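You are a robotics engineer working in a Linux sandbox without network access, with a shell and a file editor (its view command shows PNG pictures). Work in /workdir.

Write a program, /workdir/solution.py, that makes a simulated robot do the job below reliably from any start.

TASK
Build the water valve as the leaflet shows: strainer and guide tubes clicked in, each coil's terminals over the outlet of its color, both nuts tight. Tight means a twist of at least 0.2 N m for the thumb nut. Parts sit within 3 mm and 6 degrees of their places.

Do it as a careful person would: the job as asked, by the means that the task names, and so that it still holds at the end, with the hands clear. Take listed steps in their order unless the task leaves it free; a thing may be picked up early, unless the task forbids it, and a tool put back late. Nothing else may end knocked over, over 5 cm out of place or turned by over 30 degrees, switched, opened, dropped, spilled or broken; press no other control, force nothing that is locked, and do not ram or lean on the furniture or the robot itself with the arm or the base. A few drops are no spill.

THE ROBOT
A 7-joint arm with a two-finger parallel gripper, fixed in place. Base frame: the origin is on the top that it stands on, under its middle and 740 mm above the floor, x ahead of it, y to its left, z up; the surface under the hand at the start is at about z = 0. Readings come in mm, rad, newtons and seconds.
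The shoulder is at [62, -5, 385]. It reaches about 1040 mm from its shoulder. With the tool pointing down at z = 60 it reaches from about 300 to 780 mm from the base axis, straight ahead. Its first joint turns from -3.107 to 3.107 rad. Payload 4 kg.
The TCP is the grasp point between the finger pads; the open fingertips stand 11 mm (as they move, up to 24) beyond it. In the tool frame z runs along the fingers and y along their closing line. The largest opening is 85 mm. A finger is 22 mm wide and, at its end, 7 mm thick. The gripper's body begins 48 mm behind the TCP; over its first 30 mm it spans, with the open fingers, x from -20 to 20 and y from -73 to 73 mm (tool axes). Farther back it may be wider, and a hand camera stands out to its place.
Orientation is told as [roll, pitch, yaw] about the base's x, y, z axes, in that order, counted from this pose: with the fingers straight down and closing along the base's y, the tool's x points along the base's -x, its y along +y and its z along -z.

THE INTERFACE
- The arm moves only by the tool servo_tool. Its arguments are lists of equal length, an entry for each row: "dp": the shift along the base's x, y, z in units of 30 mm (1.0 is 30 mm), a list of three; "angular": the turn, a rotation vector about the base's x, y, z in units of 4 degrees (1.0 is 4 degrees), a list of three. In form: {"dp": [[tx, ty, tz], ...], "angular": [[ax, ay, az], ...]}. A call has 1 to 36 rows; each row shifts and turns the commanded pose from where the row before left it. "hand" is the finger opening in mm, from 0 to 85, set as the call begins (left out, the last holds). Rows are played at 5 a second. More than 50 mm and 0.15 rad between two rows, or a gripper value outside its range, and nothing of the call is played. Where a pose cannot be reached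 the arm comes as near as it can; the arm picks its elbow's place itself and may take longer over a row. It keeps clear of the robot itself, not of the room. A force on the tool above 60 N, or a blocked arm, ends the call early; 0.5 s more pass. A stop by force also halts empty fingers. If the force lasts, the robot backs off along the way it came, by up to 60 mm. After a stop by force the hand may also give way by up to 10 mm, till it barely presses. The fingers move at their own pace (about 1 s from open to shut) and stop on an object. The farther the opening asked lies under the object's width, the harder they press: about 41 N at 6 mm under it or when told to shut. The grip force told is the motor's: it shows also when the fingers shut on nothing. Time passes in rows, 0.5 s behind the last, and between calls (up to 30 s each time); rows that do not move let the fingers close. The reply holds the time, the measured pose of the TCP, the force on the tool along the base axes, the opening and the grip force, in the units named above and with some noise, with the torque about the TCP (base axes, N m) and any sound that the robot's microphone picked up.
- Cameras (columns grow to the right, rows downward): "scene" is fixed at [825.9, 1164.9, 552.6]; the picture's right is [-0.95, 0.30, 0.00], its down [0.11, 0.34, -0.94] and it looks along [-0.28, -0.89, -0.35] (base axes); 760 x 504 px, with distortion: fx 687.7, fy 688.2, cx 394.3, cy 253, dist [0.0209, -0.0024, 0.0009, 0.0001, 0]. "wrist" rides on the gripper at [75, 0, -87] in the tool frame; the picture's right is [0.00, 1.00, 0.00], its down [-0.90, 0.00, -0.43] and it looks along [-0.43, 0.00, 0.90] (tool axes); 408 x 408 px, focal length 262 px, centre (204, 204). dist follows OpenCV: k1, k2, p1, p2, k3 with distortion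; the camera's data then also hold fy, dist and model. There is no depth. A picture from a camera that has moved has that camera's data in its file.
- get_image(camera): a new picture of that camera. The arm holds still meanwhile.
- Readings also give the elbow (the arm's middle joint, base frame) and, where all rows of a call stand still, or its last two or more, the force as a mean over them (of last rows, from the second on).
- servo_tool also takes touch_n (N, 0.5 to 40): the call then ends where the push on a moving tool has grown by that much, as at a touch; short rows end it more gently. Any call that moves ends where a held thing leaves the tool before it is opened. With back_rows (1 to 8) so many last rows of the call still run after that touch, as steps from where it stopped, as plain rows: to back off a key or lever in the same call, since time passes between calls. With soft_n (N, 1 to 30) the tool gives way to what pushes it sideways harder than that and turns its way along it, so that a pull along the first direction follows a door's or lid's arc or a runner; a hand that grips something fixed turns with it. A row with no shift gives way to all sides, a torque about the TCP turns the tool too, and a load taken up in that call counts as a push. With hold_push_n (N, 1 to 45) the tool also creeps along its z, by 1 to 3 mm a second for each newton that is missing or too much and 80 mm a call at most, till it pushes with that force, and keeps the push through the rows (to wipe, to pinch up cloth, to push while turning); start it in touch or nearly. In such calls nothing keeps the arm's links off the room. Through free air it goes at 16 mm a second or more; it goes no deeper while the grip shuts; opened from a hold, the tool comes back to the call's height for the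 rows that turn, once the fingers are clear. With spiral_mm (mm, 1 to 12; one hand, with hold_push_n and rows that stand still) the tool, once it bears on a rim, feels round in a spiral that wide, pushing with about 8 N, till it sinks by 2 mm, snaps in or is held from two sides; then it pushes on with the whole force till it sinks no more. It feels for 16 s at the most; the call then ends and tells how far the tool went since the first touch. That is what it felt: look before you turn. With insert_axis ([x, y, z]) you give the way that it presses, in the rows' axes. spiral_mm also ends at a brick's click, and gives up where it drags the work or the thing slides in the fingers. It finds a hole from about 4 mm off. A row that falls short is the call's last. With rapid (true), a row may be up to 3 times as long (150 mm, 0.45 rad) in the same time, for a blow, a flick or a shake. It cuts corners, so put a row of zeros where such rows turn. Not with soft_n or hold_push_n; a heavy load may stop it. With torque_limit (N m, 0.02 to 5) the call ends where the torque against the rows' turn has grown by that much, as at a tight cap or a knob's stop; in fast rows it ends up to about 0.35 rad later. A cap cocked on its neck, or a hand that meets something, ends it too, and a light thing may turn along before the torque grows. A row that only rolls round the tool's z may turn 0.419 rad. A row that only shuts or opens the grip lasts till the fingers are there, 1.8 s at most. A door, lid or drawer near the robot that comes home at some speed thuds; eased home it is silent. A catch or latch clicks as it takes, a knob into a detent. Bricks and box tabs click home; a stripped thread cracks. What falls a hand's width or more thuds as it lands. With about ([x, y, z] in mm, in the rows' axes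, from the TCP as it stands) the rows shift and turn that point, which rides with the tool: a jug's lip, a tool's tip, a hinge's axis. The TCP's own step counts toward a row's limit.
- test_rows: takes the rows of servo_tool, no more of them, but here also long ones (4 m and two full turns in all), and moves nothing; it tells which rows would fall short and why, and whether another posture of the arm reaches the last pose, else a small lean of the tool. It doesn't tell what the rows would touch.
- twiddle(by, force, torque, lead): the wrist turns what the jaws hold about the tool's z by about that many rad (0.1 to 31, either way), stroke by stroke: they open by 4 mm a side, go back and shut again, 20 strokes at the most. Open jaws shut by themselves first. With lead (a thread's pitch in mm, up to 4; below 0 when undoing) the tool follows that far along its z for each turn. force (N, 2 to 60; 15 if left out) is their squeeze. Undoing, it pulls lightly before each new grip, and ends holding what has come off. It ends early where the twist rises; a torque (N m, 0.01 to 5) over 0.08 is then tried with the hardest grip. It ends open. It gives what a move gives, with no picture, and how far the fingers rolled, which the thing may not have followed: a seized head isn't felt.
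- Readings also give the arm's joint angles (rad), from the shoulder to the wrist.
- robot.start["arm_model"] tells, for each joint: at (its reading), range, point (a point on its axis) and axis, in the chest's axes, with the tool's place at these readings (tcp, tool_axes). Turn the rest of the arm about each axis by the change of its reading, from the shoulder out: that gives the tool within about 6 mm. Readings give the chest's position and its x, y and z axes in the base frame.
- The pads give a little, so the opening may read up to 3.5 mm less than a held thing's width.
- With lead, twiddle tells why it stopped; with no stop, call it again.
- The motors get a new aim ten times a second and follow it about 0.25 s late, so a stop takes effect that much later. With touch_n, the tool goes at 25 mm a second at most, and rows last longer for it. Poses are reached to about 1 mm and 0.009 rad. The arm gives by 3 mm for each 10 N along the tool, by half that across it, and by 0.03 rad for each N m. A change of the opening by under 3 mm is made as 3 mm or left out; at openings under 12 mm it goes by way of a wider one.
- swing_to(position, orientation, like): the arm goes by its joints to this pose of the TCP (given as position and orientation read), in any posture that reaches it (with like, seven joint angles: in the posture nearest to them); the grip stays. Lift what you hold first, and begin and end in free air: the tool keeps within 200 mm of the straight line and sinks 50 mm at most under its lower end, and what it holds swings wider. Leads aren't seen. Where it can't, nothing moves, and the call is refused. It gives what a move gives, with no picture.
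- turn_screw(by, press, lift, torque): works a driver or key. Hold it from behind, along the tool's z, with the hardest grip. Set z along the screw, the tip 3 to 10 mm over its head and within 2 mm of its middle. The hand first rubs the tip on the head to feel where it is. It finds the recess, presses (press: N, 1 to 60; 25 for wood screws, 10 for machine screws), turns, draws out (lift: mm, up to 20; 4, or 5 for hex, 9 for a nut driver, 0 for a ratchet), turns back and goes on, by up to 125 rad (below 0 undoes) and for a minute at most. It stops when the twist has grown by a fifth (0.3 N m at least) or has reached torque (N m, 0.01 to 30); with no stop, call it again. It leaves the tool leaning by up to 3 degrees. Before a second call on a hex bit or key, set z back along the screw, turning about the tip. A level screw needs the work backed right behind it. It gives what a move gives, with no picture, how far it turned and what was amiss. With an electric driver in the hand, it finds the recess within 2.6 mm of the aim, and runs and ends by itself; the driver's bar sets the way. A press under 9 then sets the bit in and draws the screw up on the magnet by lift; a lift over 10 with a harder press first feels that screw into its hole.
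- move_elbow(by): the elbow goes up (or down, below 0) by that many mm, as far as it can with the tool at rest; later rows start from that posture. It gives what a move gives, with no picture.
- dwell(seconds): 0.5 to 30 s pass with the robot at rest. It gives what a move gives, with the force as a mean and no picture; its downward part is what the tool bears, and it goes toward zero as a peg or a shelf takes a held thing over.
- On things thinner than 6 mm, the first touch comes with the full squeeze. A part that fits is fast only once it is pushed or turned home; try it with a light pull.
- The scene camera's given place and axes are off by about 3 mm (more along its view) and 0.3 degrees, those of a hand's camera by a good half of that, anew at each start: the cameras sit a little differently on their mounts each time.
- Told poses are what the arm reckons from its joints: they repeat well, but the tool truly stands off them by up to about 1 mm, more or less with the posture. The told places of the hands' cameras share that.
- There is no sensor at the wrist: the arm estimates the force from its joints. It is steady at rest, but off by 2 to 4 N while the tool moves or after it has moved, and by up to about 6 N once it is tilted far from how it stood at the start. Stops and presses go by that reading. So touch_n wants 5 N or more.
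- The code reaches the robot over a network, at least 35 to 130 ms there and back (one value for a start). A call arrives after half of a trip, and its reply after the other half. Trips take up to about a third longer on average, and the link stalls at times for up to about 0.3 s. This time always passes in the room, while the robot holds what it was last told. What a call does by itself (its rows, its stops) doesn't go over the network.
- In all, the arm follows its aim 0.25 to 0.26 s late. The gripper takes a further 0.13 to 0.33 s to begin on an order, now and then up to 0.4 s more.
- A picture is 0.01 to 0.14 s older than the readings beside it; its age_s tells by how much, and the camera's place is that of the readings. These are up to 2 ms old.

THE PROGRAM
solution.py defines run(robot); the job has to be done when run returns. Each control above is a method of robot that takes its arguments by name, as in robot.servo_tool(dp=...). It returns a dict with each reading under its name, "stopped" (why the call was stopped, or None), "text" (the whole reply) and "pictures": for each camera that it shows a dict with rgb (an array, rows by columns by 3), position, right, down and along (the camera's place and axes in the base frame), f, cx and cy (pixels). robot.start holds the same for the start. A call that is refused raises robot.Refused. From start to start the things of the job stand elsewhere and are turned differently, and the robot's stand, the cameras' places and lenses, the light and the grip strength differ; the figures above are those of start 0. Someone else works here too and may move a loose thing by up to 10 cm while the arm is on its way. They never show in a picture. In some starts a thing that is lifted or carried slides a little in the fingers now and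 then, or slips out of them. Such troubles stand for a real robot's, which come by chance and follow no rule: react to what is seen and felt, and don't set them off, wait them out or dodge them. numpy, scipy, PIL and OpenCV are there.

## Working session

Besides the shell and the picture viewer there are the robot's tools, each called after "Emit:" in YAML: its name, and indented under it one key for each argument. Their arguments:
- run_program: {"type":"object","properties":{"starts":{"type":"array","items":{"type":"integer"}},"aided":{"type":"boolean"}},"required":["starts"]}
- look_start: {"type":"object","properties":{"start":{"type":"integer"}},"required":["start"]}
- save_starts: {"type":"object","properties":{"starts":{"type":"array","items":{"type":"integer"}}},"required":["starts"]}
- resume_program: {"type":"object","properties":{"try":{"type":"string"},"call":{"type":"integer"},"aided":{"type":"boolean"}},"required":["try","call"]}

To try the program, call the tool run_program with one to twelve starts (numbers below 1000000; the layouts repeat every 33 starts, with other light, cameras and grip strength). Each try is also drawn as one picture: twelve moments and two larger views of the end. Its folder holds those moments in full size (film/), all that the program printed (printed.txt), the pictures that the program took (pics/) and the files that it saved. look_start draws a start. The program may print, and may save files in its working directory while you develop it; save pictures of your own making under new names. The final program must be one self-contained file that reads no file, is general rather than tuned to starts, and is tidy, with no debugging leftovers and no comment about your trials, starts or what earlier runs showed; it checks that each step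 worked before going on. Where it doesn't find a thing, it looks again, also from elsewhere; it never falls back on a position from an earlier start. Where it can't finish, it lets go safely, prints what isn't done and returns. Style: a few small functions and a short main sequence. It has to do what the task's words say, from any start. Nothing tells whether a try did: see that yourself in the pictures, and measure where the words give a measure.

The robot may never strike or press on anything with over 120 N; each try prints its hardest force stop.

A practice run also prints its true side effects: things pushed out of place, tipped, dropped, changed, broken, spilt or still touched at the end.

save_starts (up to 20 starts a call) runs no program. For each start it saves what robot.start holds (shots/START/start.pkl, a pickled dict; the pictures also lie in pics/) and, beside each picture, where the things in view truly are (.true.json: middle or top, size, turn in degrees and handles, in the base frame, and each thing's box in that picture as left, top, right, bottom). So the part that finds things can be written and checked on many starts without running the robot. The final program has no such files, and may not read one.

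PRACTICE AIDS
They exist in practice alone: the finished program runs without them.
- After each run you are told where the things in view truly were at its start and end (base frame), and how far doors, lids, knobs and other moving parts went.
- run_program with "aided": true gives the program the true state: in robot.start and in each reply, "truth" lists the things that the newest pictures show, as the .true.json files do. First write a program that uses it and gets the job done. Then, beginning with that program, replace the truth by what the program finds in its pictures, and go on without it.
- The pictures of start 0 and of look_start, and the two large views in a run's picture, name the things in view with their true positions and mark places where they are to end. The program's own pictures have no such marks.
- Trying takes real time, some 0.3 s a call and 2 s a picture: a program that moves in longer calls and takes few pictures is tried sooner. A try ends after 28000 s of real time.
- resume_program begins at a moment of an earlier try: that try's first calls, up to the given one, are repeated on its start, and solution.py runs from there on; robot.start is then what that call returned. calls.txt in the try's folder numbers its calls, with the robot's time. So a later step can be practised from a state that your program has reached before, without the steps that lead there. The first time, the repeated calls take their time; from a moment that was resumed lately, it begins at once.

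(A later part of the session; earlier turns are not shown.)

View /workdir/tmp/m1.png

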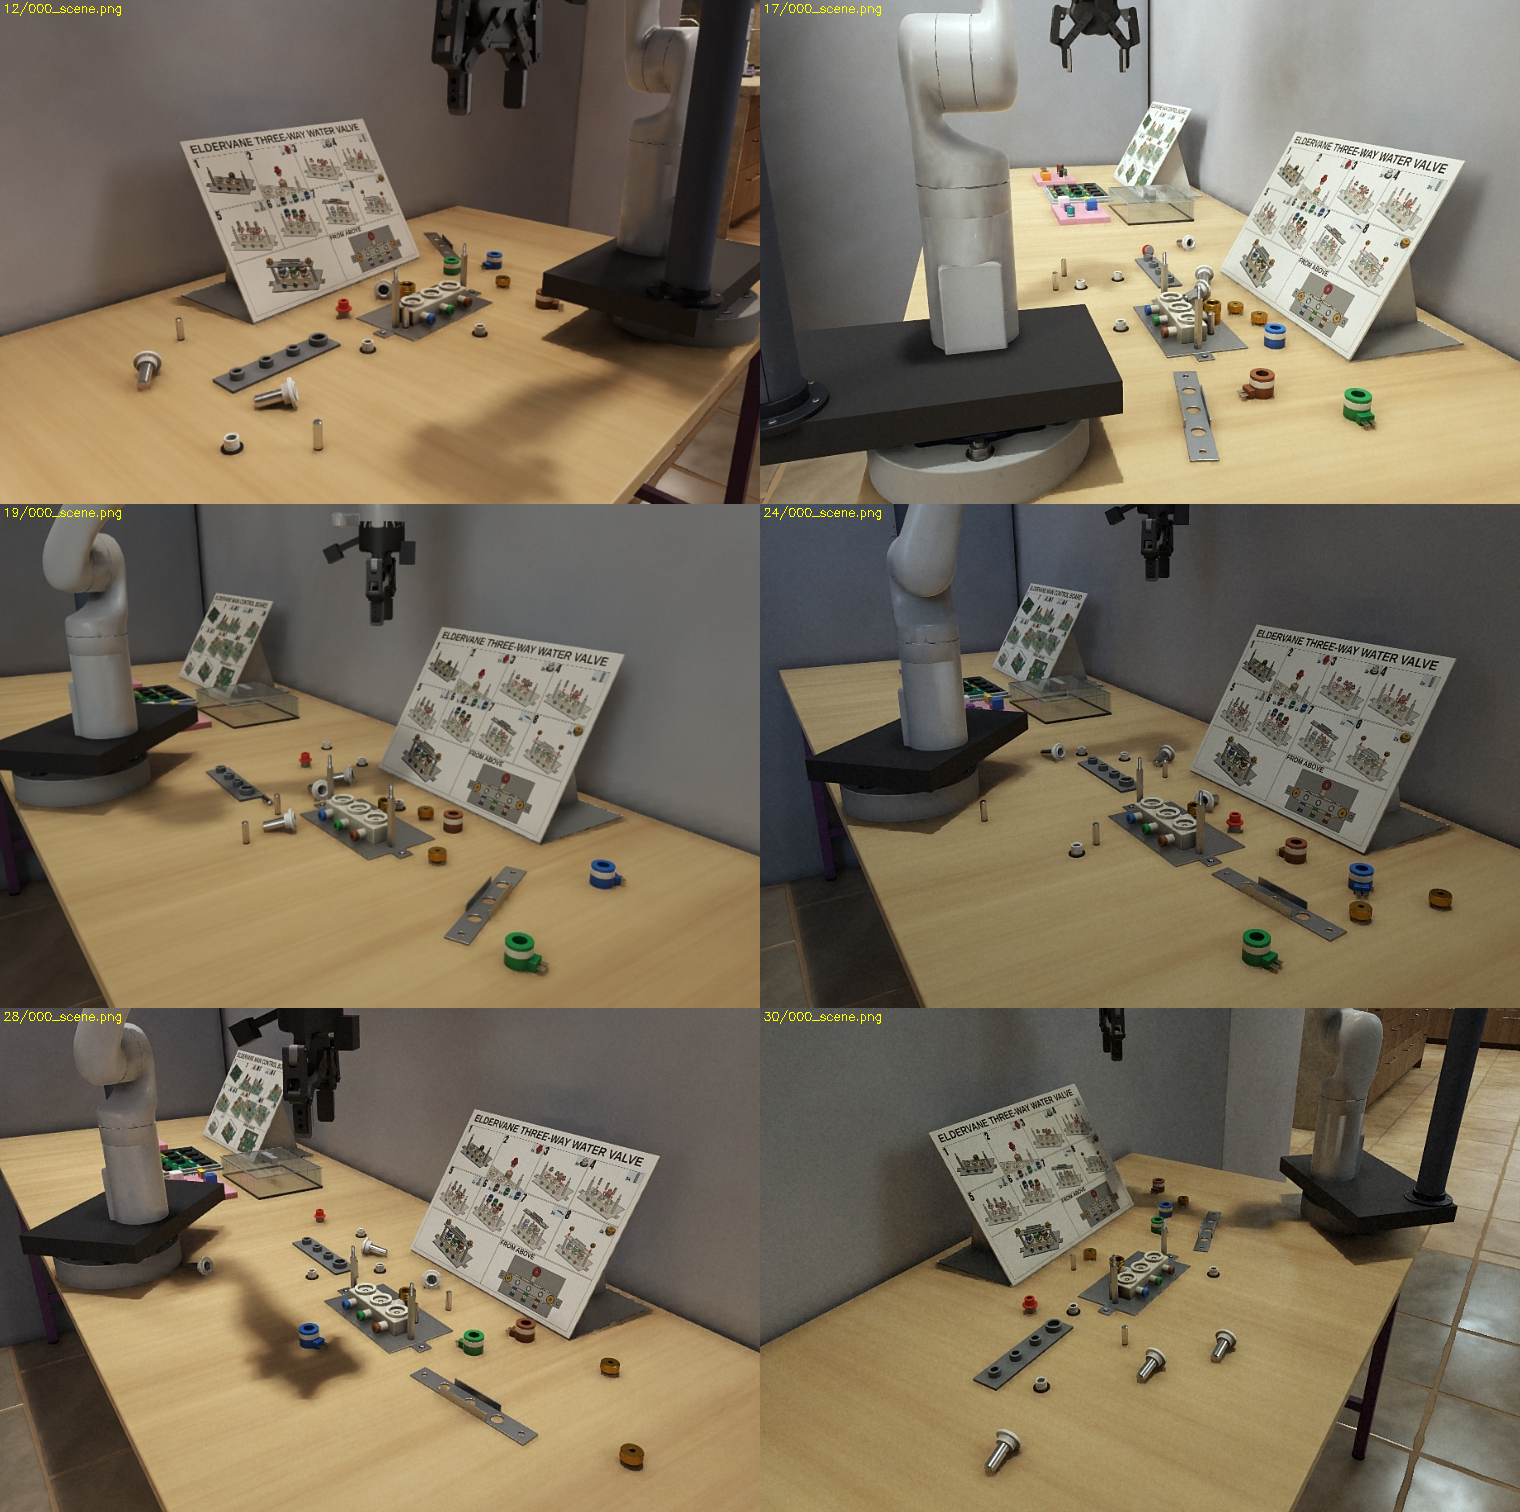

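```bash
cd /workdir && cat > devlib.py <<'E'
import numpy as np, time, os, pickle
from scipy.spatial.transform import Rotation as Rot
R0=np.diag([-1.,1,-1])
def rot_of(o): return Rot.from_euler('xyz',o).as_matrix()@R0
def ori_of(R): return Rot.from_matrix(R@R0).as_euler('xyz')
def down(yaw,pitch=0,roll=0): return rot_of([roll,pitch,yaw])
def unit(v): v=np.asarray(v,float); return v/np.linalg.norm(v)
CAM_P=np.array([75.,0,-87]); CAM_ALONG=unit([-0.4313,0,0.9023]); CAM_RIGHT=np.array([0,1.,0]); CAM_DOWN=np.cross(CAM_ALONG,CAM_RIGHT)
def cam_pose(eye,target,right):
    a=unit(np.array(target,float)-eye); r=unit(right-a*np.dot(right,a)); d=np.cross(a,r)
    R=np.column_stack([r,d,a])@np.column_stack([CAM_RIGHT,CAM_DOWN,CAM_ALONG]).T
    return np.array(eye,float)-R@CAM_P,R
class Arm:
    def __init__(s,robot):
        s.r=robot; s.last=robot.start
    @property
    def p(s): return np.array(s.last['position'],float)
    @property
    def R(s): return rot_of(s.last['orientation'])
    def call(s,name,**kw):
        s.last=getattr(s.r,name)(**kw); return s.last
    def move(s,p=None,R=None,step=40,astep=0.13,hold=0,**kw):
        p=s.p if p is None else np.array(p,float); R=s.R if R is None else R
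        d=p-s.p; w=Rot.from_matrix(R@s.R.T).as_rotvec()
        n=int(max(1,np.ceil(np.linalg.norm(d)/step),np.ceil(np.linalg.norm(w)/astep)))
        if n+hold>36:
            h=0.5
            s.move(s.p+d*h,Rot.from_rotvec(w*h).as_matrix()@s.R,step,astep,**kw)
            if s.last['stopped']: return s.last
            return s.move(p,R,step,astep,hold,**kw)
        return s.call('servo_tool',dp=[(d/n/30).tolist()]*n+[[0,0,0]]*hold,angular=[(w/n/np.radians(4)).tolist()]*n+[[0,0,0]]*hold,**kw)
    def show(s,tag=''):
        l=s.last
        print(tag,'t',l['time'],'p',l['position'],'o',l['orientation'],'F',l['ft_force'],'M',l['moment'],'w',l['width'],l['finger_force'],'q',l['joint angles'],'stop',l['stopped'])
E
cat > solution.py <<'E'
import sys,os
print(os.getcwd(), os.listdir('.'), os.path.exists('/workdir/devlib.py'))
E
cat devlib.py >> solution.py
cat >> solution.py <<'E'
def run(robot):
    print(dir(robot))
    a=Arm(robot)
    # leaflet: centre 247,-523,133 ; faces +y
    yaw=np.radians(3); ex=np.array([np.cos(yaw),np.sin(yaw),0]); ey=np.array([-np.sin(yaw),np.cos(yaw),0])
    foot=np.array([247,-523,0.])+ey*95
    up=unit(-ey*140+np.array([0,0,265.])); n=np.cross(up,ex); n=n if n[2]>0 else -n
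    print(n,up)
    first=True
    for (u,v,dist) in [(0,150,330),(150,235,170),(50,235,170),(-50,235,170),(-150,235,170),(-150,150,170),(-50,150,170),(50,150,170),(150,150,170),(100,70,190),(-100,70,190)]:
        t=foot+ex*u+up*v
        eye=t+unit(n+up*0.25)*dist
        p,R=cam_pose(eye,t-up*0,ex)
        p,R=cam_pose(eye,t+up*dist*0.2,ex)
        print(p,ori_of(R))
        if first:
            r=a.call('swing_to',position=p.tolist(),orientation=ori_of(R).tolist()); first=False
            print(r['text'])
        else: r=a.move(p,R); print(r['text'], list(r.keys()), list(r.get('pictures',{})))
        a.show()
        r=robot.get_image(camera='wrist'); 
    print(r['text'],list(r.keys()))
E
```

```text
(no output)
```

Emit:
run_program:
  starts: [14]

```text
start 14: the program ran to its end; ended at 28 s after 22 calls; force stops 0; side effects: none; picture: runs/004_start14/film.png
truly, at the start (base frame, mm): diaphragm middle [536.0, -208.0, 8.0], turned -87.0 degrees; valve plunger middle [589.0, -210.0, 17.0], turned 9.0 degrees; blue coil middle [311.0, -150.0, 14.0], turned -39.0 degrees; diaphragm middle [546.0, -134.0, 8.0], turned -128.0 degrees; valve plunger middle [416.0, -383.0, 17.0], turned -72.0 degrees; diaphragm middle [564.0, -395.0, 8.0], turned -123.0 degrees; valve plunger middle [487.0, -209.0, 17.0], turned -132.0 degrees; brown coil middle [242.0, -89.0, 14.0], turned 161.0 degrees; coil yoke middle [16.0, -264.0, 7.0], turned 164.0 degrees; guide tube middle [546.0, -561.0, 12.0], turned -134.0 degrees; guide tube middle [352.0, -350.0, 12.0], turned 44.0 degrees; guide tube middle [417.0, -196.0, 12.0], turned 48.0 degrees; thumb nut middle [8.0, -339.0, 9.0], turned -65.0 degrees; thumb nut middle [-155.0, -218.0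, 9.0], turned 80.0 degrees; inlet strainer middle [452.0, -73.0, 14.0], turned 159.0 degrees; leaflet middle [247.0, -523.0, 133.0], turned -177.0 degrees
truly, at the end (base frame, mm): diaphragm middle [536.0, -208.0, 8.0], turned -87.0 degrees; valve plunger middle [589.0, -210.0, 17.0], turned 9.0 degrees; blue coil middle [311.0, -150.0, 14.0], turned -39.0 degrees; diaphragm middle [546.0, -134.0, 8.0], turned -128.0 degrees; valve plunger middle [416.0, -383.0, 17.0], turned -72.0 degrees; diaphragm middle [564.0, -395.0, 8.0], turned -123.0 degrees; valve plunger middle [487.0, -209.0, 17.0], turned -132.0 degrees; brown coil middle [242.0, -89.0, 14.0], turned 161.0 degrees; coil yoke middle [16.0, -264.0, 7.0], turned 164.0 degrees; guide tube middle [546.0, -561.0, 12.0], turned -134.0 degrees; guide tube middle [352.0, -350.0, 12.0], turned 44.0 degrees; guide tube middle [417.0, -196.0, 12.0], turned 48.0 degrees; thumb nut middle [8.0, -339.0, 9.0], turned -65.0 degrees; thumb nut middle [-155.0, -218.0, 9.0], turned 80.0 degrees; inlet strainer middle [452.0, -73.0, 14.0], turned 159.0 degrees; leaflet middle [247.0, -523.0, 133.0], turned -177.0 degrees
gles: [-0.466, 0.668, 0.419, 1.855, 0.595, 0.265, 1.822]
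elbow: [292.0, -122.9, 714.0]
joints allow a turn about the tool's z of: [6.283, -1.745]
chest position: [0.1, 0.1, 384.8]
chest axes: [[1.0, 0.0001, 0.0], [-0.0001, 1.0, 0.0], [0.0, 0.0, 1.0]] ['stopped', 'text', 'time', 'position', 'orientation', 'ft_force', 'moment', 'width', 'finger_force', 'joint angles', 'elbow', "joints allow a turn about the tool's z of", 'chest position', 'chest axes', 'pictures'] []
 t 23.8 p [395.3, -473.9, 215.4] o [0.0, -0.593, -1.518] F [0.5, -0.1, 0.4] M [0.13, -0.2, 0.16] w 85.1 0.1 q [-0.466, 0.668, 0.419, 1.855, 0.595, 0.265, 1.822] stop None
[ 342.00201469 -425.01416693  158.737008  ] [ 1.11022302e-16 -5.95053980e-01 -1.51843645e+00]
time: 25.7
position: [342.8, -425.5, 158.6]
orientation: [-0.001, -0.593, -1.518]
ft_force: [-0.3, -1.0, 0.1]
moment: [0.2, -0.15, 0.22]
width: 85.1
finger_force: 0.1
joint angles: [-0.257, 0.785, 0.705, 2.129, 0.616, -0.089, 1.691]
elbow: [349.0, -83.0, 679.9]
joints allow a turn about the tool's z of: [6.283, -2.269]
chest position: [0.1, 0.1, 384.8]
chest axes: [[1.0, 0.0, 0.0], [0.0, 1.0, 0.0], [0.0, 0.0, 1.0]] ['stopped', 'text', 'time', 'position', 'orientation', 'ft_force', 'moment', 'width', 'finger_force', 'joint angles', 'elbow', "joints allow a turn about the tool's z of", 'chest position', 'chest axes', 'pictures'] []
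 t 25.7 p [342.8, -425.5, 158.6] o [-0.001, -0.593, -1.518] F [-0.3, -1.0, 0.1] M [0.2, -0.15, 0.22] w 85.1 0.1 q [-0.257, 0.785, 0.705, 2.129, 0.616, -0.089, 1.691] stop None
[ 142.27610774 -435.48135817  158.737008  ] [ 1.11022302e-16 -5.95053980e-01 -1.51843645e+00]
time: 27.5
position: [141.2, -435.2, 158.3]
orientation: [0.0, -0.595, -1.518]
ft_force: [0.9, 0.3, -0.3]
moment: [-0.02, -0.04, 0.01]
width: 85.1
finger_force: 0.1
joint angles: [-0.653, 0.808, 0.939, 2.456, 0.759, -0.684, 2.049]
elbow: [299.9, -192.9, 672.0]
joints allow a turn about the tool's z of: [6.283, -1.92]
chest position: [0.1, 0.1, 384.8]
chest axes: [[1.0, 0.0, 0.0], [0.0, 1.0, 0.0], [0.0, 0.0, 1.0]] ['stopped', 'text', 'time', 'position', 'orientation', 'ft_force', 'moment', 'width', 'finger_force', 'joint angles', 'elbow', "joints allow a turn about the tool's z of", 'chest position', 'chest axes', 'pictures'] []
 t 27.5 p [141.2, -435.2, 158.3] o [0.0, -0.595, -1.518] F [0.9, 0.3, -0.3] M [-0.02, -0.04, 0.01] w 85.1 0.1 q [-0.653, 0.808, 0.939, 2.456, 0.759, -0.684, 2.049] stop None
taken ['stopped', 'text', 'taken', 'pictures']
```

```bash
cd /workdir && ls -R runs/004_start14 | head -60; head -c 1500 runs/004_start14/printed.txt; cat runs/004_start14/calls.txt | cut -c1-200 | head -8; python3 - <<'E'
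import cv2,glob,numpy as np
fs=sorted(glob.glob('runs/004_start14/pics/*wrist.png'))
print(fs)
ims=[cv2.resize(cv2.rotate(cv2.imread(f),cv2.ROTATE_180)[100:],None,fx=2,fy=2,interpolation=cv2.INTER_CUBIC) for f in fs]
ims=ims[-10:]
cv2.imwrite('tmp/a.png',np.vstack([np.hstack(ims[0:2]),np.hstack(ims[2:4])]))
cv2.imwrite('tmp/b.png',np.vstack([np.hstack(ims[7:5:-1]),np.hstack(ims[5:3:-1])]))
cv2.imwrite('tmp/c.png',np.hstack(ims[8:10]))
E
```

```text
runs/004_start14:
calls.txt
film
film.png
pics
printed.txt
solution.py

runs/004_start14/film:
00_0s.png
01_0s.png
02_12s.png
03_12s.png
04_17s.png
05_17s.png
06_22s.png
07_22s.png
08_28s.png
09_28s.png
10_28s.png
11_28s.png

runs/004_start14/pics:
000_scene.json
000_scene.png
000_wrist.json
000_wrist.png
003_wrist.json
003_wrist.png
005_wrist.json
005_wrist.png
007_wrist.json
007_wrist.png
009_wrist.json
009_wrist.png
012_wrist.json
012_wrist.png
014_wrist.json
014_wrist.png
016_wrist.json
016_wrist.png
019_wrist.json
019_wrist.png
021_wrist.json
021_wrist.png
023_wrist.json
023_wrist.png
026_wrist.json
026_wrist.png
/workdir/runs/004_start14 ['.link', 'solution.py', 'printed.txt', 'pics'] True
['Refused', '__class__', '__delattr__', '__dict__', '__dir__', '__doc__', '__eq__', '__firstlineno__', '__format__', '__ge__', '__getattr__', '__getattribute__', '__getstate__', '__gt__', '__hash__', '__init__', '__init_subclass__', '__le__', '__lt__', '__module__', '__ne__', '__new__', '__reduce__', '__reduce_ex__', '__repr__', '__setattr__', '__sizeof__', '__static_attributes__', '__str__', '__subclasshook__', '__weakref__', '_answer', '_n', 'start']
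[-0.04627511  0.88298163  0.46712103] [ 0.02444723 -0.46648086  0.88419338]
[ 238.63986192 -363.47906257  322.9396094 ] [ 0.         -0.59505398 -1.51843645]
time: 11.7
position: [238.6, -363.8, 322.5]
orientation: [0.0, -0.595, -1.517]
ft_force: [0.4, 0.0, -1.0]
moment: [-0.01, -0.16, 0.2]
width: 85.1
finger_force: 0.0
joint angles: [-1.178, 0.099, -0.354, 2.274, 0.979, 0.485, 1.637]
elbow: [70.1, -39.0, 803.8]
chest position: [0.1, 0.1, 384.8]
chest axes: [[1.0, 0.0, 0.0], [0.0, 1.0, 0.0], [0.0, 0.0, 1.0]]
 t 11.7 p [238.6, -363.8, 322.5] o [0.0, -0.595, -1.517] F [0.4, 0.0, -1.0] M [-0.01, -0.16, 0.2] w 85.1 0.0 q [-1.178, 0.099, -0.354, 2.274, 0.979, 0.485, 1.637] stop None
[ 396.74656619 -514.23630655  291.27646913] [ 0.         -0.59505398 -1.51843645]
time: 13.7
position: [397.3, -513.9, 290.8]
orientation: [-0.002, -0.593, -1.516]
ft_force: [0.0, 0.6, -0.6]
moment: [-0.08, -0.2, 0.16]
width: 85.1
finger_force: 0.1
joint angles: [-1.047, 0.6, 1 11.7 s swing_to
2 11.8 s get_image
3 13.7 s servo_tool
4 13.7 s get_image
5 15.0 s servo_tool
6 15.0 s get_image
7 16.2 s servo_tool
8 16.2 s get_image
['runs/004_start14/pics/000_wrist.png', 'runs/004_start14/pics/003_wrist.png', 'runs/004_start14/pics/005_wrist.png', 'runs/004_start14/pics/007_wrist.png', 'runs/004_start14/pics/009_wrist.png', 'runs/004_start14/pics/012_wrist.png', 'runs/004_start14/pics/014_wrist.png', 'runs/004_start14/pics/016_wrist.png', 'runs/004_start14/pics/019_wrist.png', 'runs/004_start14/pics/021_wrist.png', 'runs/004_start14/pics/023_wrist.png', 'runs/004_start14/pics/026_wrist.png']
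```

View /workdir/tmp/a.png

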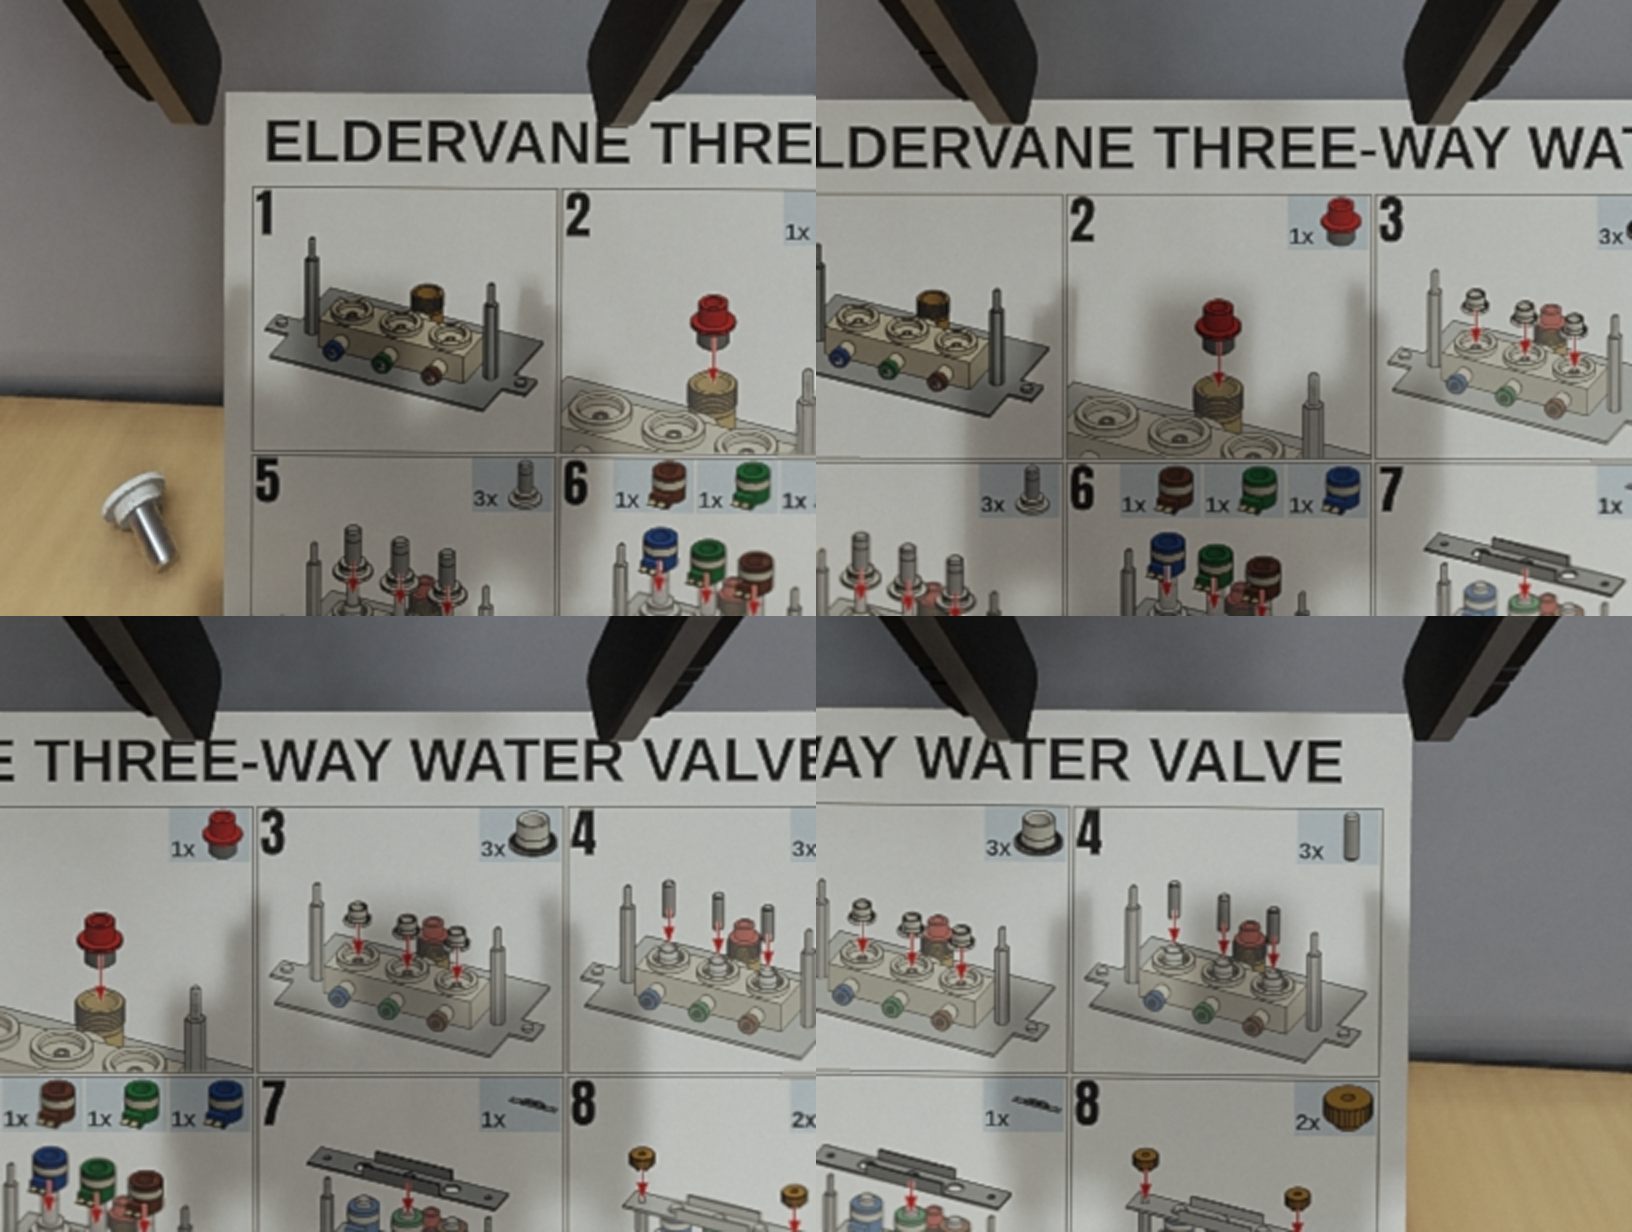

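View /workdir/tmp/b.png

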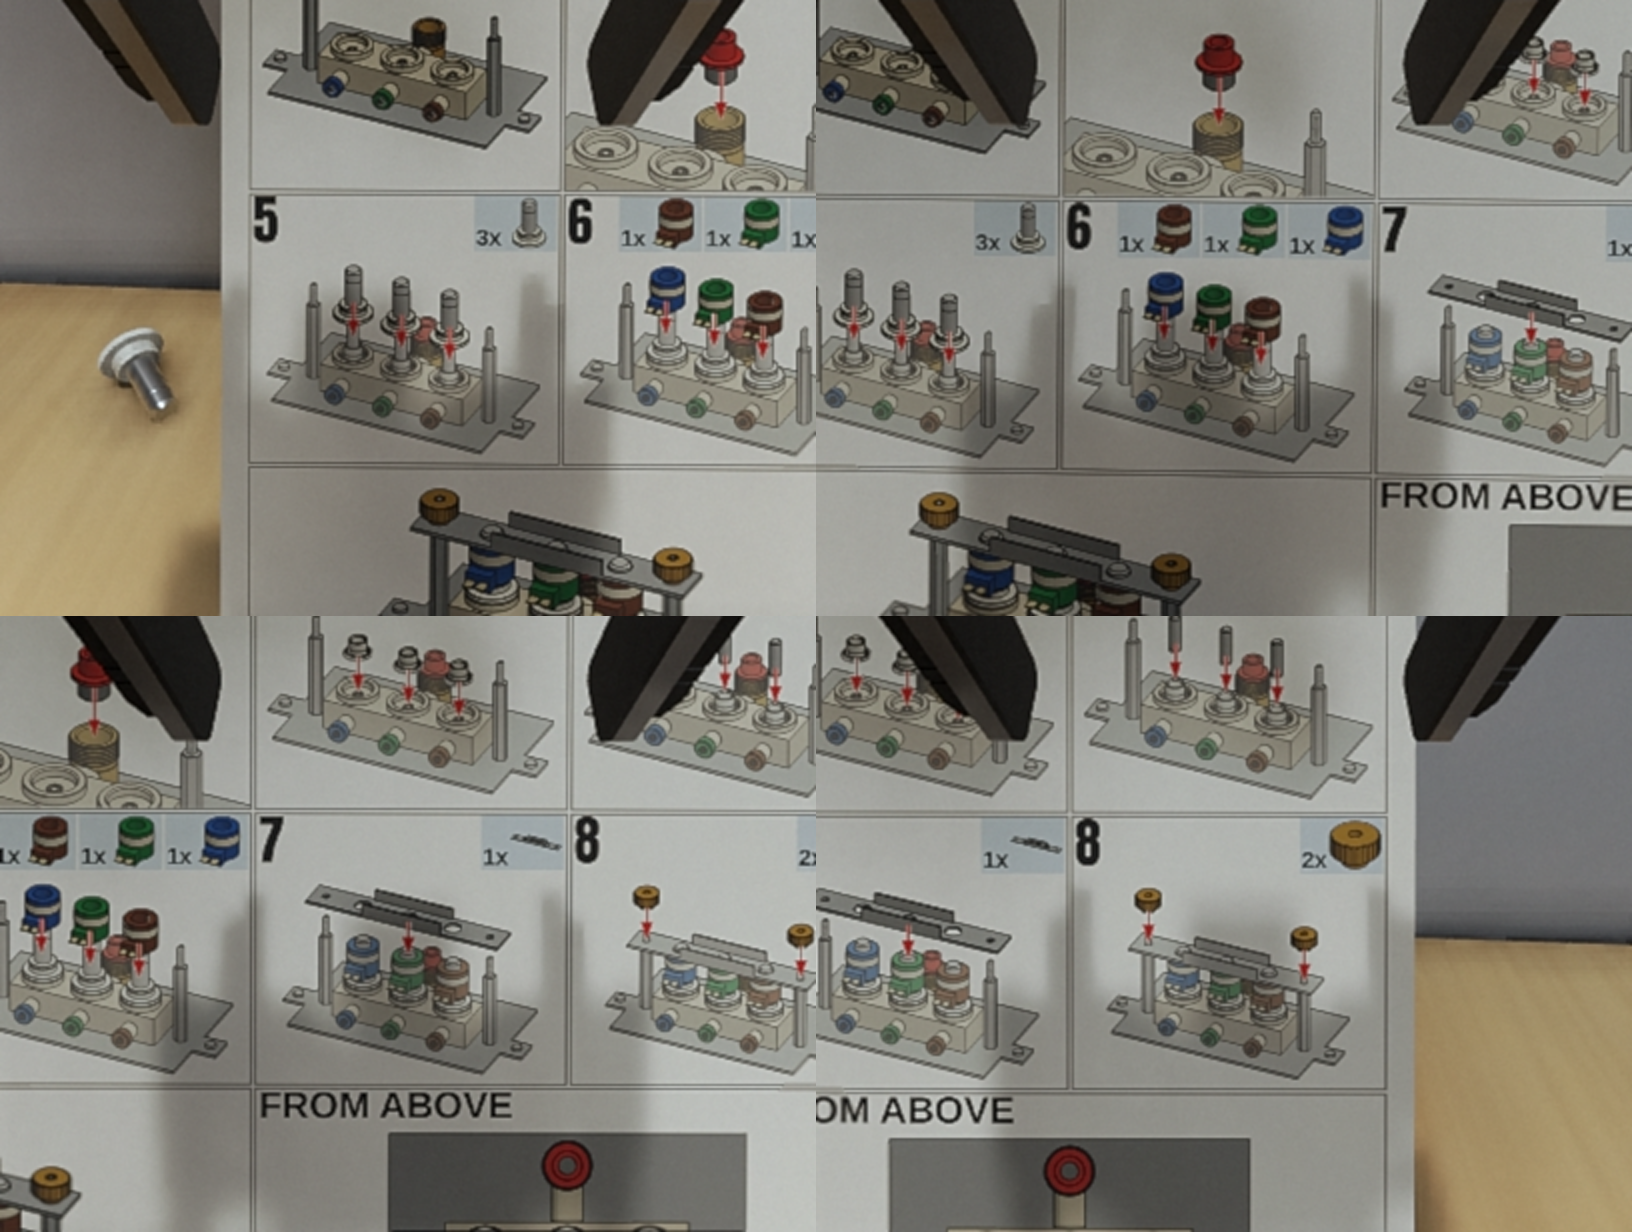

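View /workdir/tmp/c.png

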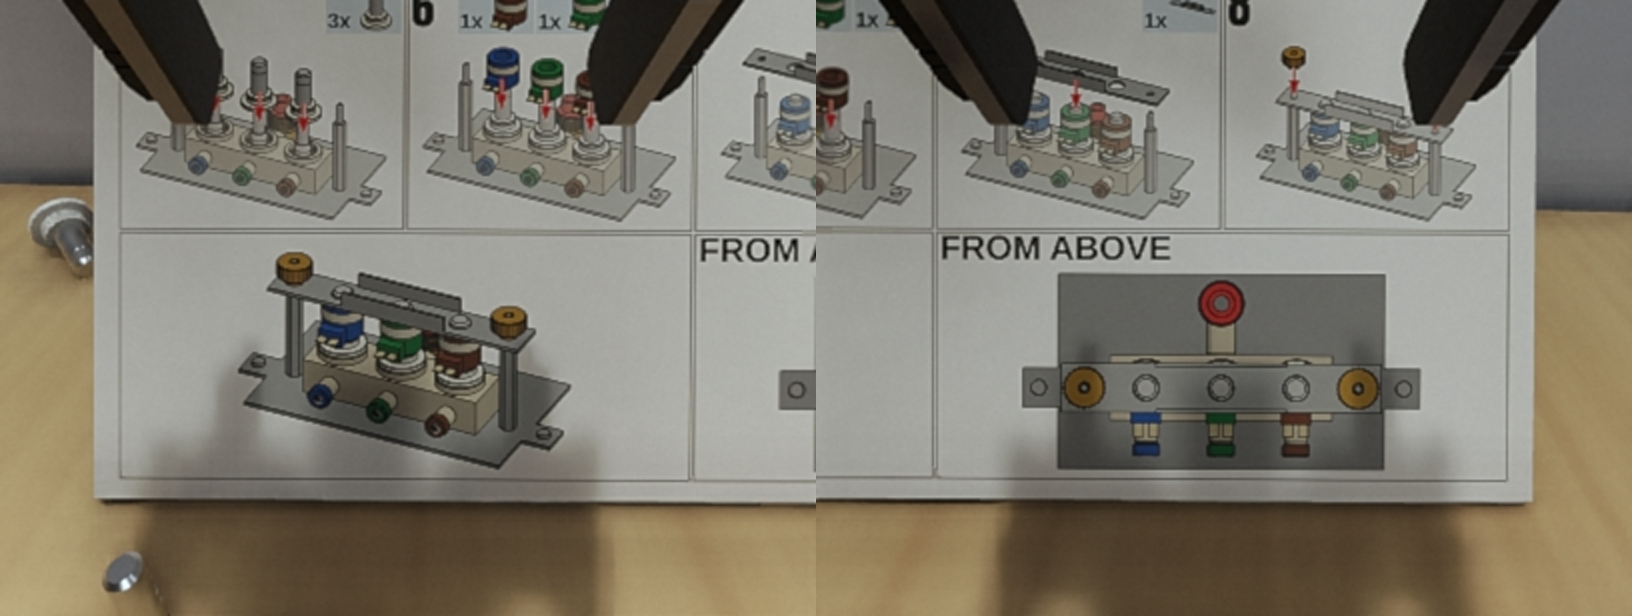

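```bash
cd /workdir && cat > off.py <<'E'
"""offline helpers"""
import json, cv2, numpy as np, glob, pickle
def load(f):
    d=json.load(open(f.replace('.png','.json')))
    for k in ('position','right','down','along','dist'):
        if k in d: d[k]=np.array(d[k],float)
    d['rgb']=cv2.imread(f)[:,:,::-1].copy(); return d
def axes(p): return np.array([p['right'],p['down'],p['along']])
def K(p): return np.array([[p['f'],0,p['cx']],[0,p.get('fy',p['f']),p['cy']],[0,0,1.]])
def project(p,X):
    X=np.asarray(X,float); c=(X-p['position'])@axes(p).T
    x=c[...,0]/c[...,2]; y=c[...,1]/c[...,2]
    if 'dist' in p:
        k1,k2,p1,p2,k3=p['dist']; r=x*x+y*y; g=1+k1*r+k2*r*r+k3*r**3
        x,y=x*g+2*p1*x*y+p2*(r+2*x*x),y*g+p1*(r+2*y*y)+2*p2*x*y
    return np.stack([p['f']*x+p['cx'],p.get('fy',p['f'])*y+p['cy']],-1)
def ray(p,uv):
    n=cv2.undistortPoints(np.array(uv,float).reshape(-1,1,2),K(p),p.get('dist',np.zeros(5))).reshape(-1,2)
    return np.c_[n,np.ones(len(n))]@axes(p)
def onz(p,uv,z):
    r=ray(p,uv); return p['position']+r*((z-p['position'][2])/r[:,2])[:,None]
def ortho(p,c,half,z,res,yaw=0):
    n=int(2*half/res); g=(np.arange(n)-(n-1)/2)*res
    u,v=np.meshgrid(g,-g); cs,sn=np.cos(yaw),np.sin(yaw)
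    X=np.stack([c[0]+u*cs-v*sn,c[1]+u*sn+v*cs,np.full_like(u,z)],-1)
    m=project(p,X).astype(np.float32)
    return cv2.remap(p['rgb'],m[...,0],m[...,1],cv2.INTER_CUBIC)
def save(f,rgb): cv2.imwrite(f,np.ascontiguousarray(rgb[:,:,::-1]))
def grid(ims,cols):
    h=max(i.shape[0] for i in ims); w=max(i.shape[1] for i in ims); rows=(len(ims)+cols-1)//cols
    M=np.zeros((rows*h,cols*w,3),np.uint8)
    for k,i in enumerate(ims): M[k//cols*h:k//cols*h+i.shape[0],k%cols*w:k%cols*w+i.shape[1]]=i
    return M
def truth(s):
    A={}
    for c in('scene','wrist'):
        for t in json.load(open(f'/workdir/shots/{s}/pics/000_{c}.true.json'))['things']: A[(t['name'],tuple(t['centre']))]=t
    return list(A.values())
E
python3 - <<'E'
from off import *
ims=[]
for s in (14,0,28,30):
    p=load(f'shots/{s}/pics/000_scene.png')
    o=ortho(p,(400,0),600,0,1.5).copy()
    for t in truth(s):
        x,y=t['centre'][:2]; cv2.circle(o,(int((x-400)/1.5+400),int(400-y/1.5)),3,(255,0,255),-1)
    for r in (150,300,780,900): cv2.circle(o,(int(-400/1.5+400),400),int(r/1.5),(0,255,255),1)
    ims.append(o)
save('tmp/a.png',grid(ims,2))
E
```

```text
(no output)
```

View /workdir/tmp/a.png

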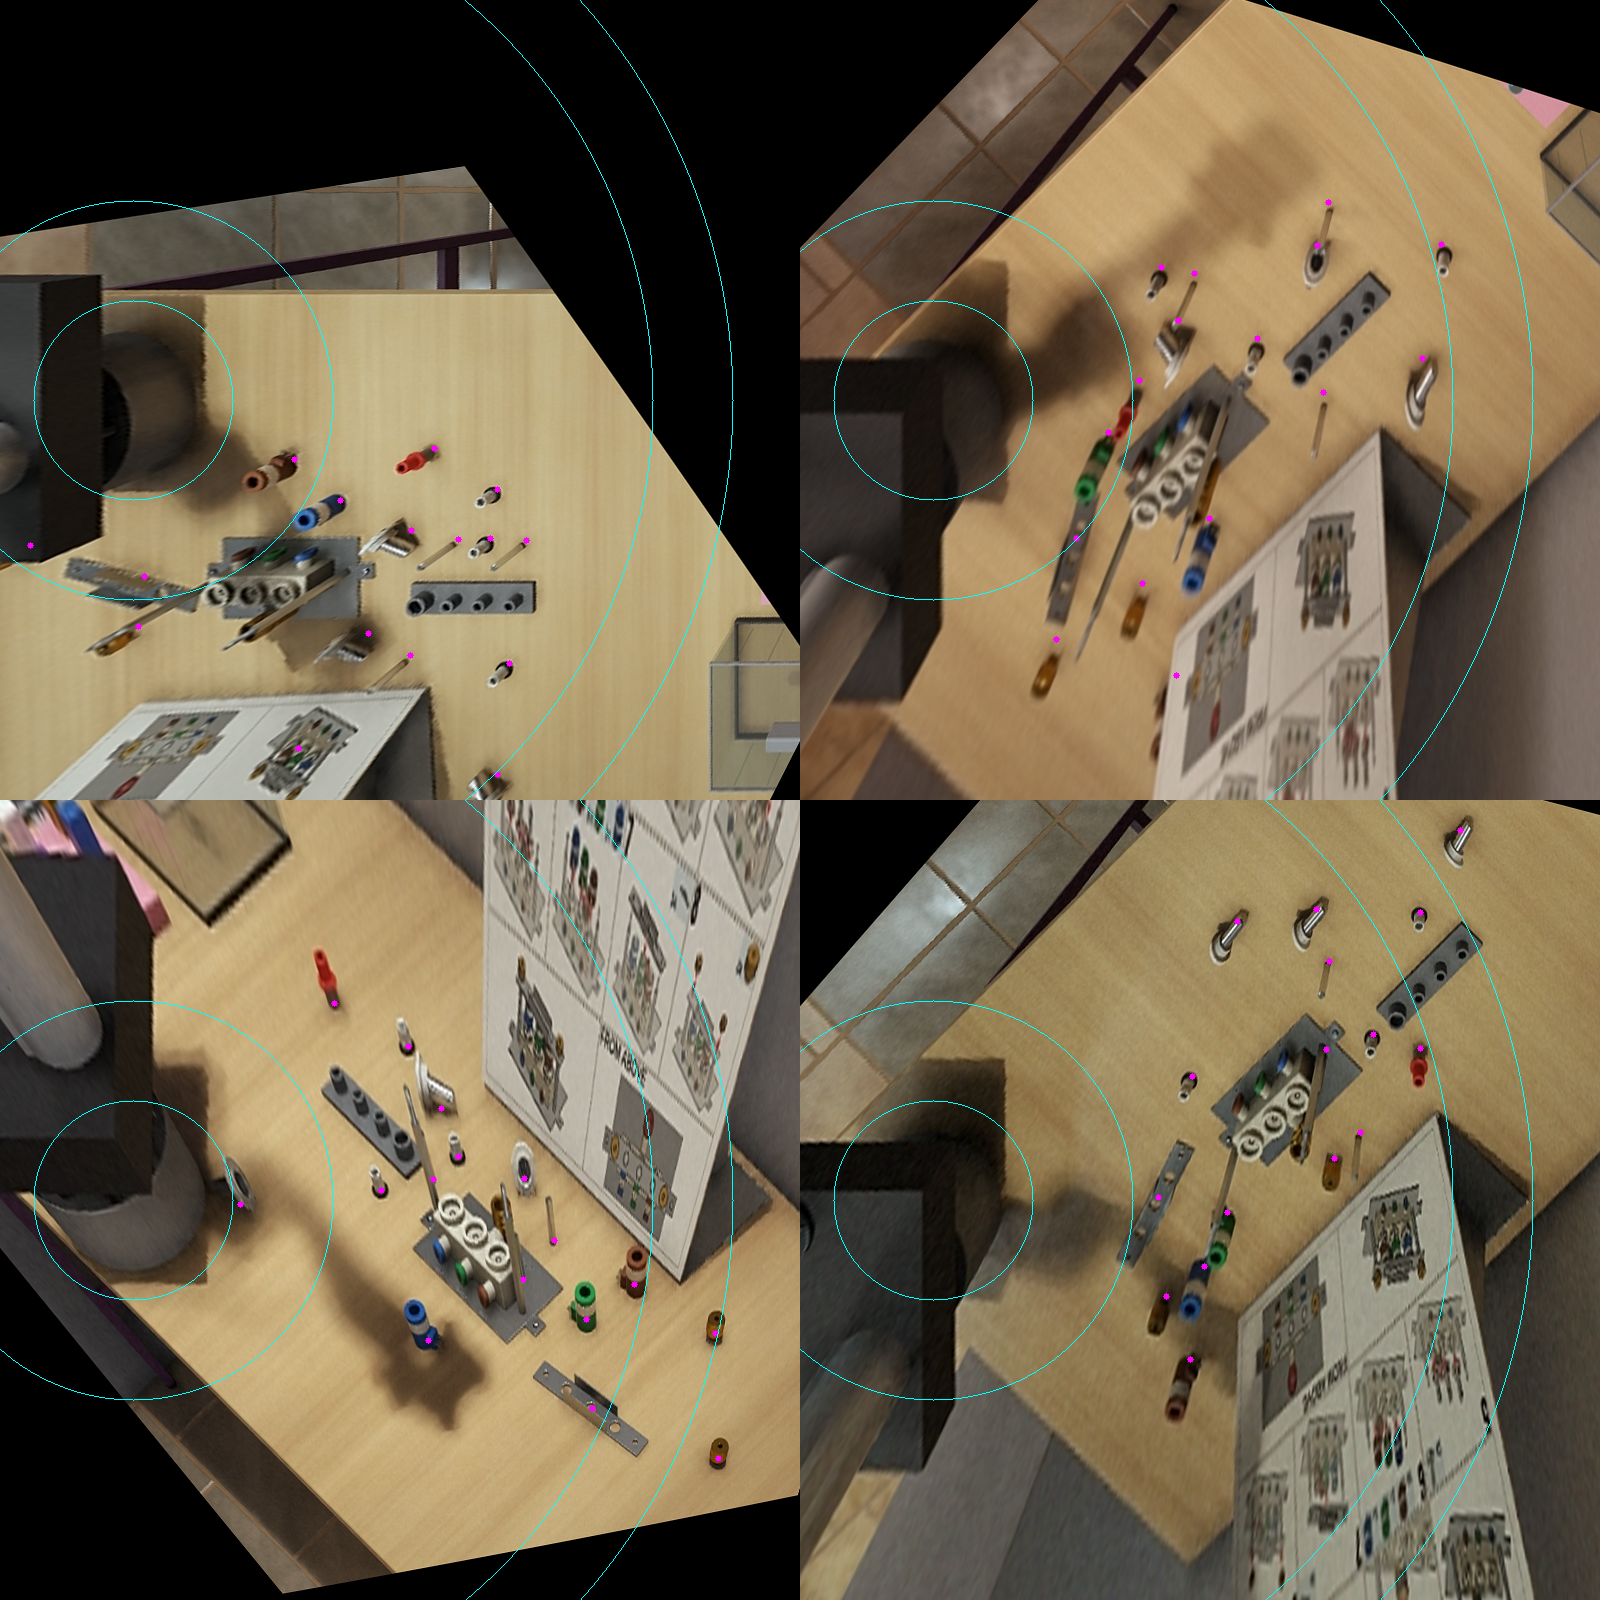

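```bash
cd /workdir && cat > solution.py <<'E'
import sys; sys.path.insert(0,'/workdir')
from devlib import *
def view(a,t,az,el,dist,tag):
    # camera sits at azimuth az (deg) from target, elevation el
    az,el=np.radians(az),np.radians(el)
    d=np.array([np.cos(az)*np.cos(el),np.sin(az)*np.cos(el),np.sin(el)])
    eye=np.array(t,float)+d*dist
    right=np.array([np.sin(az),-np.cos(az),0])
    # fingers on the picture's lower side; choose them to be above/beyond the target
    p,R=cam_pose(eye,t,right)
    print(tag,np.round(p),np.round(ori_of(R),2))
    if np.linalg.norm(p-a.p)>60:
        a.move([a.p[0],a.p[1],max(a.p[2],170)]); a.move([p[0],p[1],max(p[2],170)],R)
    a.move(p,R); a.show()
    r=a.r.get_image(camera='wrist'); print(r['text'][:100])
def run(robot):
    a=Arm(robot)
    t0=time.time()
    V=[400,-62,30]
    for az,el,dist in [(136,90,260),(136,90,200),(136,60,200),(136,35,200),(136,15,220),(180,45,200),(226,45,220),(226,90,220),(91,45,200)]:
        view(a,V,az,el,dist,'valve')
    for name,t in [('tube',[576,232,12]),('dia',[486,93,8]),('pl',[593,297,17]),('str',[309,29,14]),('yoke',[215,-207,7]),('nut',[313,-275,9]),('coil',[414,-177,14])]:
        az=np.degrees(np.arctan2(t[1],t[0]))+180
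        if name=='tube': az=163
        if name=='dia': az=140
        if name=='str': az=140
        if name=='yoke': az=165
        if name=='coil': az=180
        for el,dist in [(90,165),(50,120),(20,120)]:
            if name=='coil' and el<50: continue
            view(a,t,az,el,dist,name)
    print(time.time()-t0)
E
```

```text
(no output)
```

Emit:
run_program:
  starts: [0]
  aided: true

```text
start 0: the program ran to its end; ended at 92 s after 84 calls; force stops 0; side effects: none; picture: runs/005_start0/film.png
truly, at the start (base frame, mm): diaphragm middle [486.0, 93.0, 8.0], turned -96.0 degrees; valve plunger middle [392.0, 190.0, 17.0], turned -34.0 degrees; blue coil middle [414.0, -177.0, 14.0], turned 140.0 degrees; diaphragm middle [762.0, 233.0, 8.0], turned 114.0 degrees; valve plunger middle [585.0, 11.0, 17.0], turned -168.0 degrees; green coil middle [262.0, -48.0, 14.0], turned 143.0 degrees; diaphragm middle [342.0, 199.0, 8.0], turned 69.0 degrees; valve plunger middle [593.0, 297.0, 17.0], turned 1.0 degrees; brown coil middle [364.0, -413.0, 14.0], turned -120.0 degrees; coil yoke middle [215.0, -207.0, 7.0], turned 75.0 degrees; guide tube middle [367.0, 119.0, 12.0], turned -122.0 degrees; guide tube middle [734.0, 63.0, 12.0], turned 141.0 degrees; guide tube middle [576.0, 232.0, 12.0], turned -17.0 degrees; thumb nut middle [313.0, -275.0, 9.0], turned -61.0 degrees; thumb nut middle [185.0, -359.0, 9.0], turned 85.0 degrees; inlet strainer middle [309.0, 29.0, 14.0], turned -166.0 degrees
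truly, at the end (base frame, mm): diaphragm middle [486.0, 93.0, 8.0], turned -96.0 degrees; valve plunger middle [392.0, 190.0, 17.0], turned -34.0 degrees; blue coil middle [414.0, -177.0, 14.0], turned 140.0 degrees; diaphragm middle [762.0, 233.0, 8.0], turned 114.0 degrees; valve plunger middle [585.0, 11.0, 17.0], turned -168.0 degrees; green coil middle [262.0, -48.0, 14.0], turned 143.0 degrees; diaphragm middle [342.0, 199.0, 8.0], turned 69.0 degrees; valve plunger middle [593.0, 297.0, 17.0], turned 1.0 degrees; coil yoke middle [215.0, -207.0, 7.0], turned 75.0 degrees; guide tube middle [367.0, 119.0, 12.0], turned -122.0 degrees; guide tube middle [734.0, 63.0, 12.0], turned 141.0 degrees; guide tube middle [576.0, 232.0, 12.0], turned -17.0 degrees; thumb nut middle [313.0, -275.0, 9.0], turned -61.0 degrees; thumb nut middle [185.0, -359.0, 9.0], turned 85.0 degrees; inlet strainer middle [309.0, 29.0, 14.0], turned -166.0 degrees; leaflet middle [586.0, -232.0, 133.0], turned -135.0 degrees
272, -0.742, 2.489] stop None
taken
str [332.  10.  68.] [-0.    0.45 -0.7 ]
 t 62.4 p [331.4, 10.2, 67.1] o [-0.005, 0.443, -0.7] F [1.1, -1.3, 1.6] M [-0.05, 0.06, -0.23] w 85.1 0.0 q [-0.522, 0.946, -0.459, 2.068, 0.272, 0.599, 2.353] stop None
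taken
str [322.  18.  40.] [-0.   -0.25 -0.7 ]
 t 64.2 p [325.1, 16.0, 46.2] o [-0.003, -0.115, -0.691] F [1.3, 0.0, 1.4] M [-0.01, 0.01, -0.12] w 85.1 0.0 q [0.248, 0.864, 0.12, 2.532, 0.009, -0.323, 2.269] stop None
taken
str [310.  28.  45.] [-0.   -0.78 -0.7 ]
 t 65.0 p [325.0, 16.2, 45.9] o [-0.003, -0.113, -0.691] F [1.3, 0.0, 1.1] M [-0.05, 0.04, -0.08] w 85.1 0.0 q [0.23, 0.864, 0.098, 2.531, -0.045, -0.323, 2.323] stop None
taken
yoke [ 244. -215.   61.] [ 0.    0.45 -0.26]
 t 70.6 p [244.3, -213.9, 61.2] o [-0.004, 0.445, -0.262] F [-0.1, -1.2, 0.9] M [0.17, 0.07, -0.15] w 85.1 0.1 q [-1.033, 0.995, -0.525, 2.004, 0.812, 0.876, 2.775] stop None
taken
yoke [ 232. -211.   33.] [-0.   -0.25 -0.26]
 t 73.5 p [233.8, -213.3, 38.0] o [0.005, -0.143, -0.262] F [0.5, -1.0, 0.4] M [0.02, 0.16, -0.22] w 85.1 0.1 q [-0.723, 0.932, 0.379, 2.534, 0.813, -0.557, 3.065] stop None
taken
yoke [ 217. -207.   38.] [-0.   -0.78 -0.26]
 t 74.2 p [234.6, -214.6, 37.7] o [0.005, -0.143, -0.262] F [0.0, -0.6, 0.1] M [-0.05, 0.08, -0.24] w 85.1 0.1 q [-0.724, 0.93, 0.377, 2.529, 0.817, -0.552, 3.06] stop None
taken
nut [ 336. -295.   63.] [ 0.    0.45 -0.72]
 t 79.3 p [335.9, -294.3, 63.1] o [-0.002, 0.447, -0.719] F [1.8, -0.9, 1.0] M [-0.07, 0.11, -0.19] w 85.1 0.2 q [-1.114, 1.129, -0.576, 1.501, 0.567, 1.162, 2.761] stop None
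taken
nut [ 326. -286.   35.] [ 0.   -0.25 -0.72]
 t 81.8 p [326.1, -287.3, 36.1] o [0.006, -0.257, -0.723] F [2.3, -0.9, 0.1] M [0.16, 0.2, -0.18] w 85.1 0.1 q [-0.538, 0.932, 0.433, 2.304, 0.871, -0.475, 2.32] stop None
taken
nut [ 314. -276.   40.] [ 0.   -0.78 -0.72]
 t 83.8 p [320.5, -282.2, 38.0] o [-0.004, -0.517, -0.719] F [-0.5, 1.3, 1.2] M [0.07, -0.11, -0.12] w 85.1 0.0 q [-0.771, 1.061, 0.161, 2.529, 0.222, -0.977, 3.061] stop None
taken
coil [ 444. -177.   68.] [-0.    0.45 -0.  ]
 t 88.8 p [443.8, -176.6, 67.9] o [0.0, 0.447, 0.002] F [0.9, -1.0, 0.5] M [-0.11, -0.03, -0.17] w 85.1 0.1 q [-0.67, 1.152, -0.634, 1.461, 0.717, 1.25, 2.934] stop None
taken
coil [ 431. -177.   40.] [ 0.   -0.25 -0.  ]
 t 91.5 p [431.0, -177.3, 40.7] o [0.0, -0.255, -0.002] F [-0.4, -2.0, 0.9] M [0.32, -0.05, 0.0] w 85.1 0.0 q [-0.34, 0.89, 0.281, 2.211, 1.108, -0.379, 2.517] stop None
taken
184.96603560447693
```

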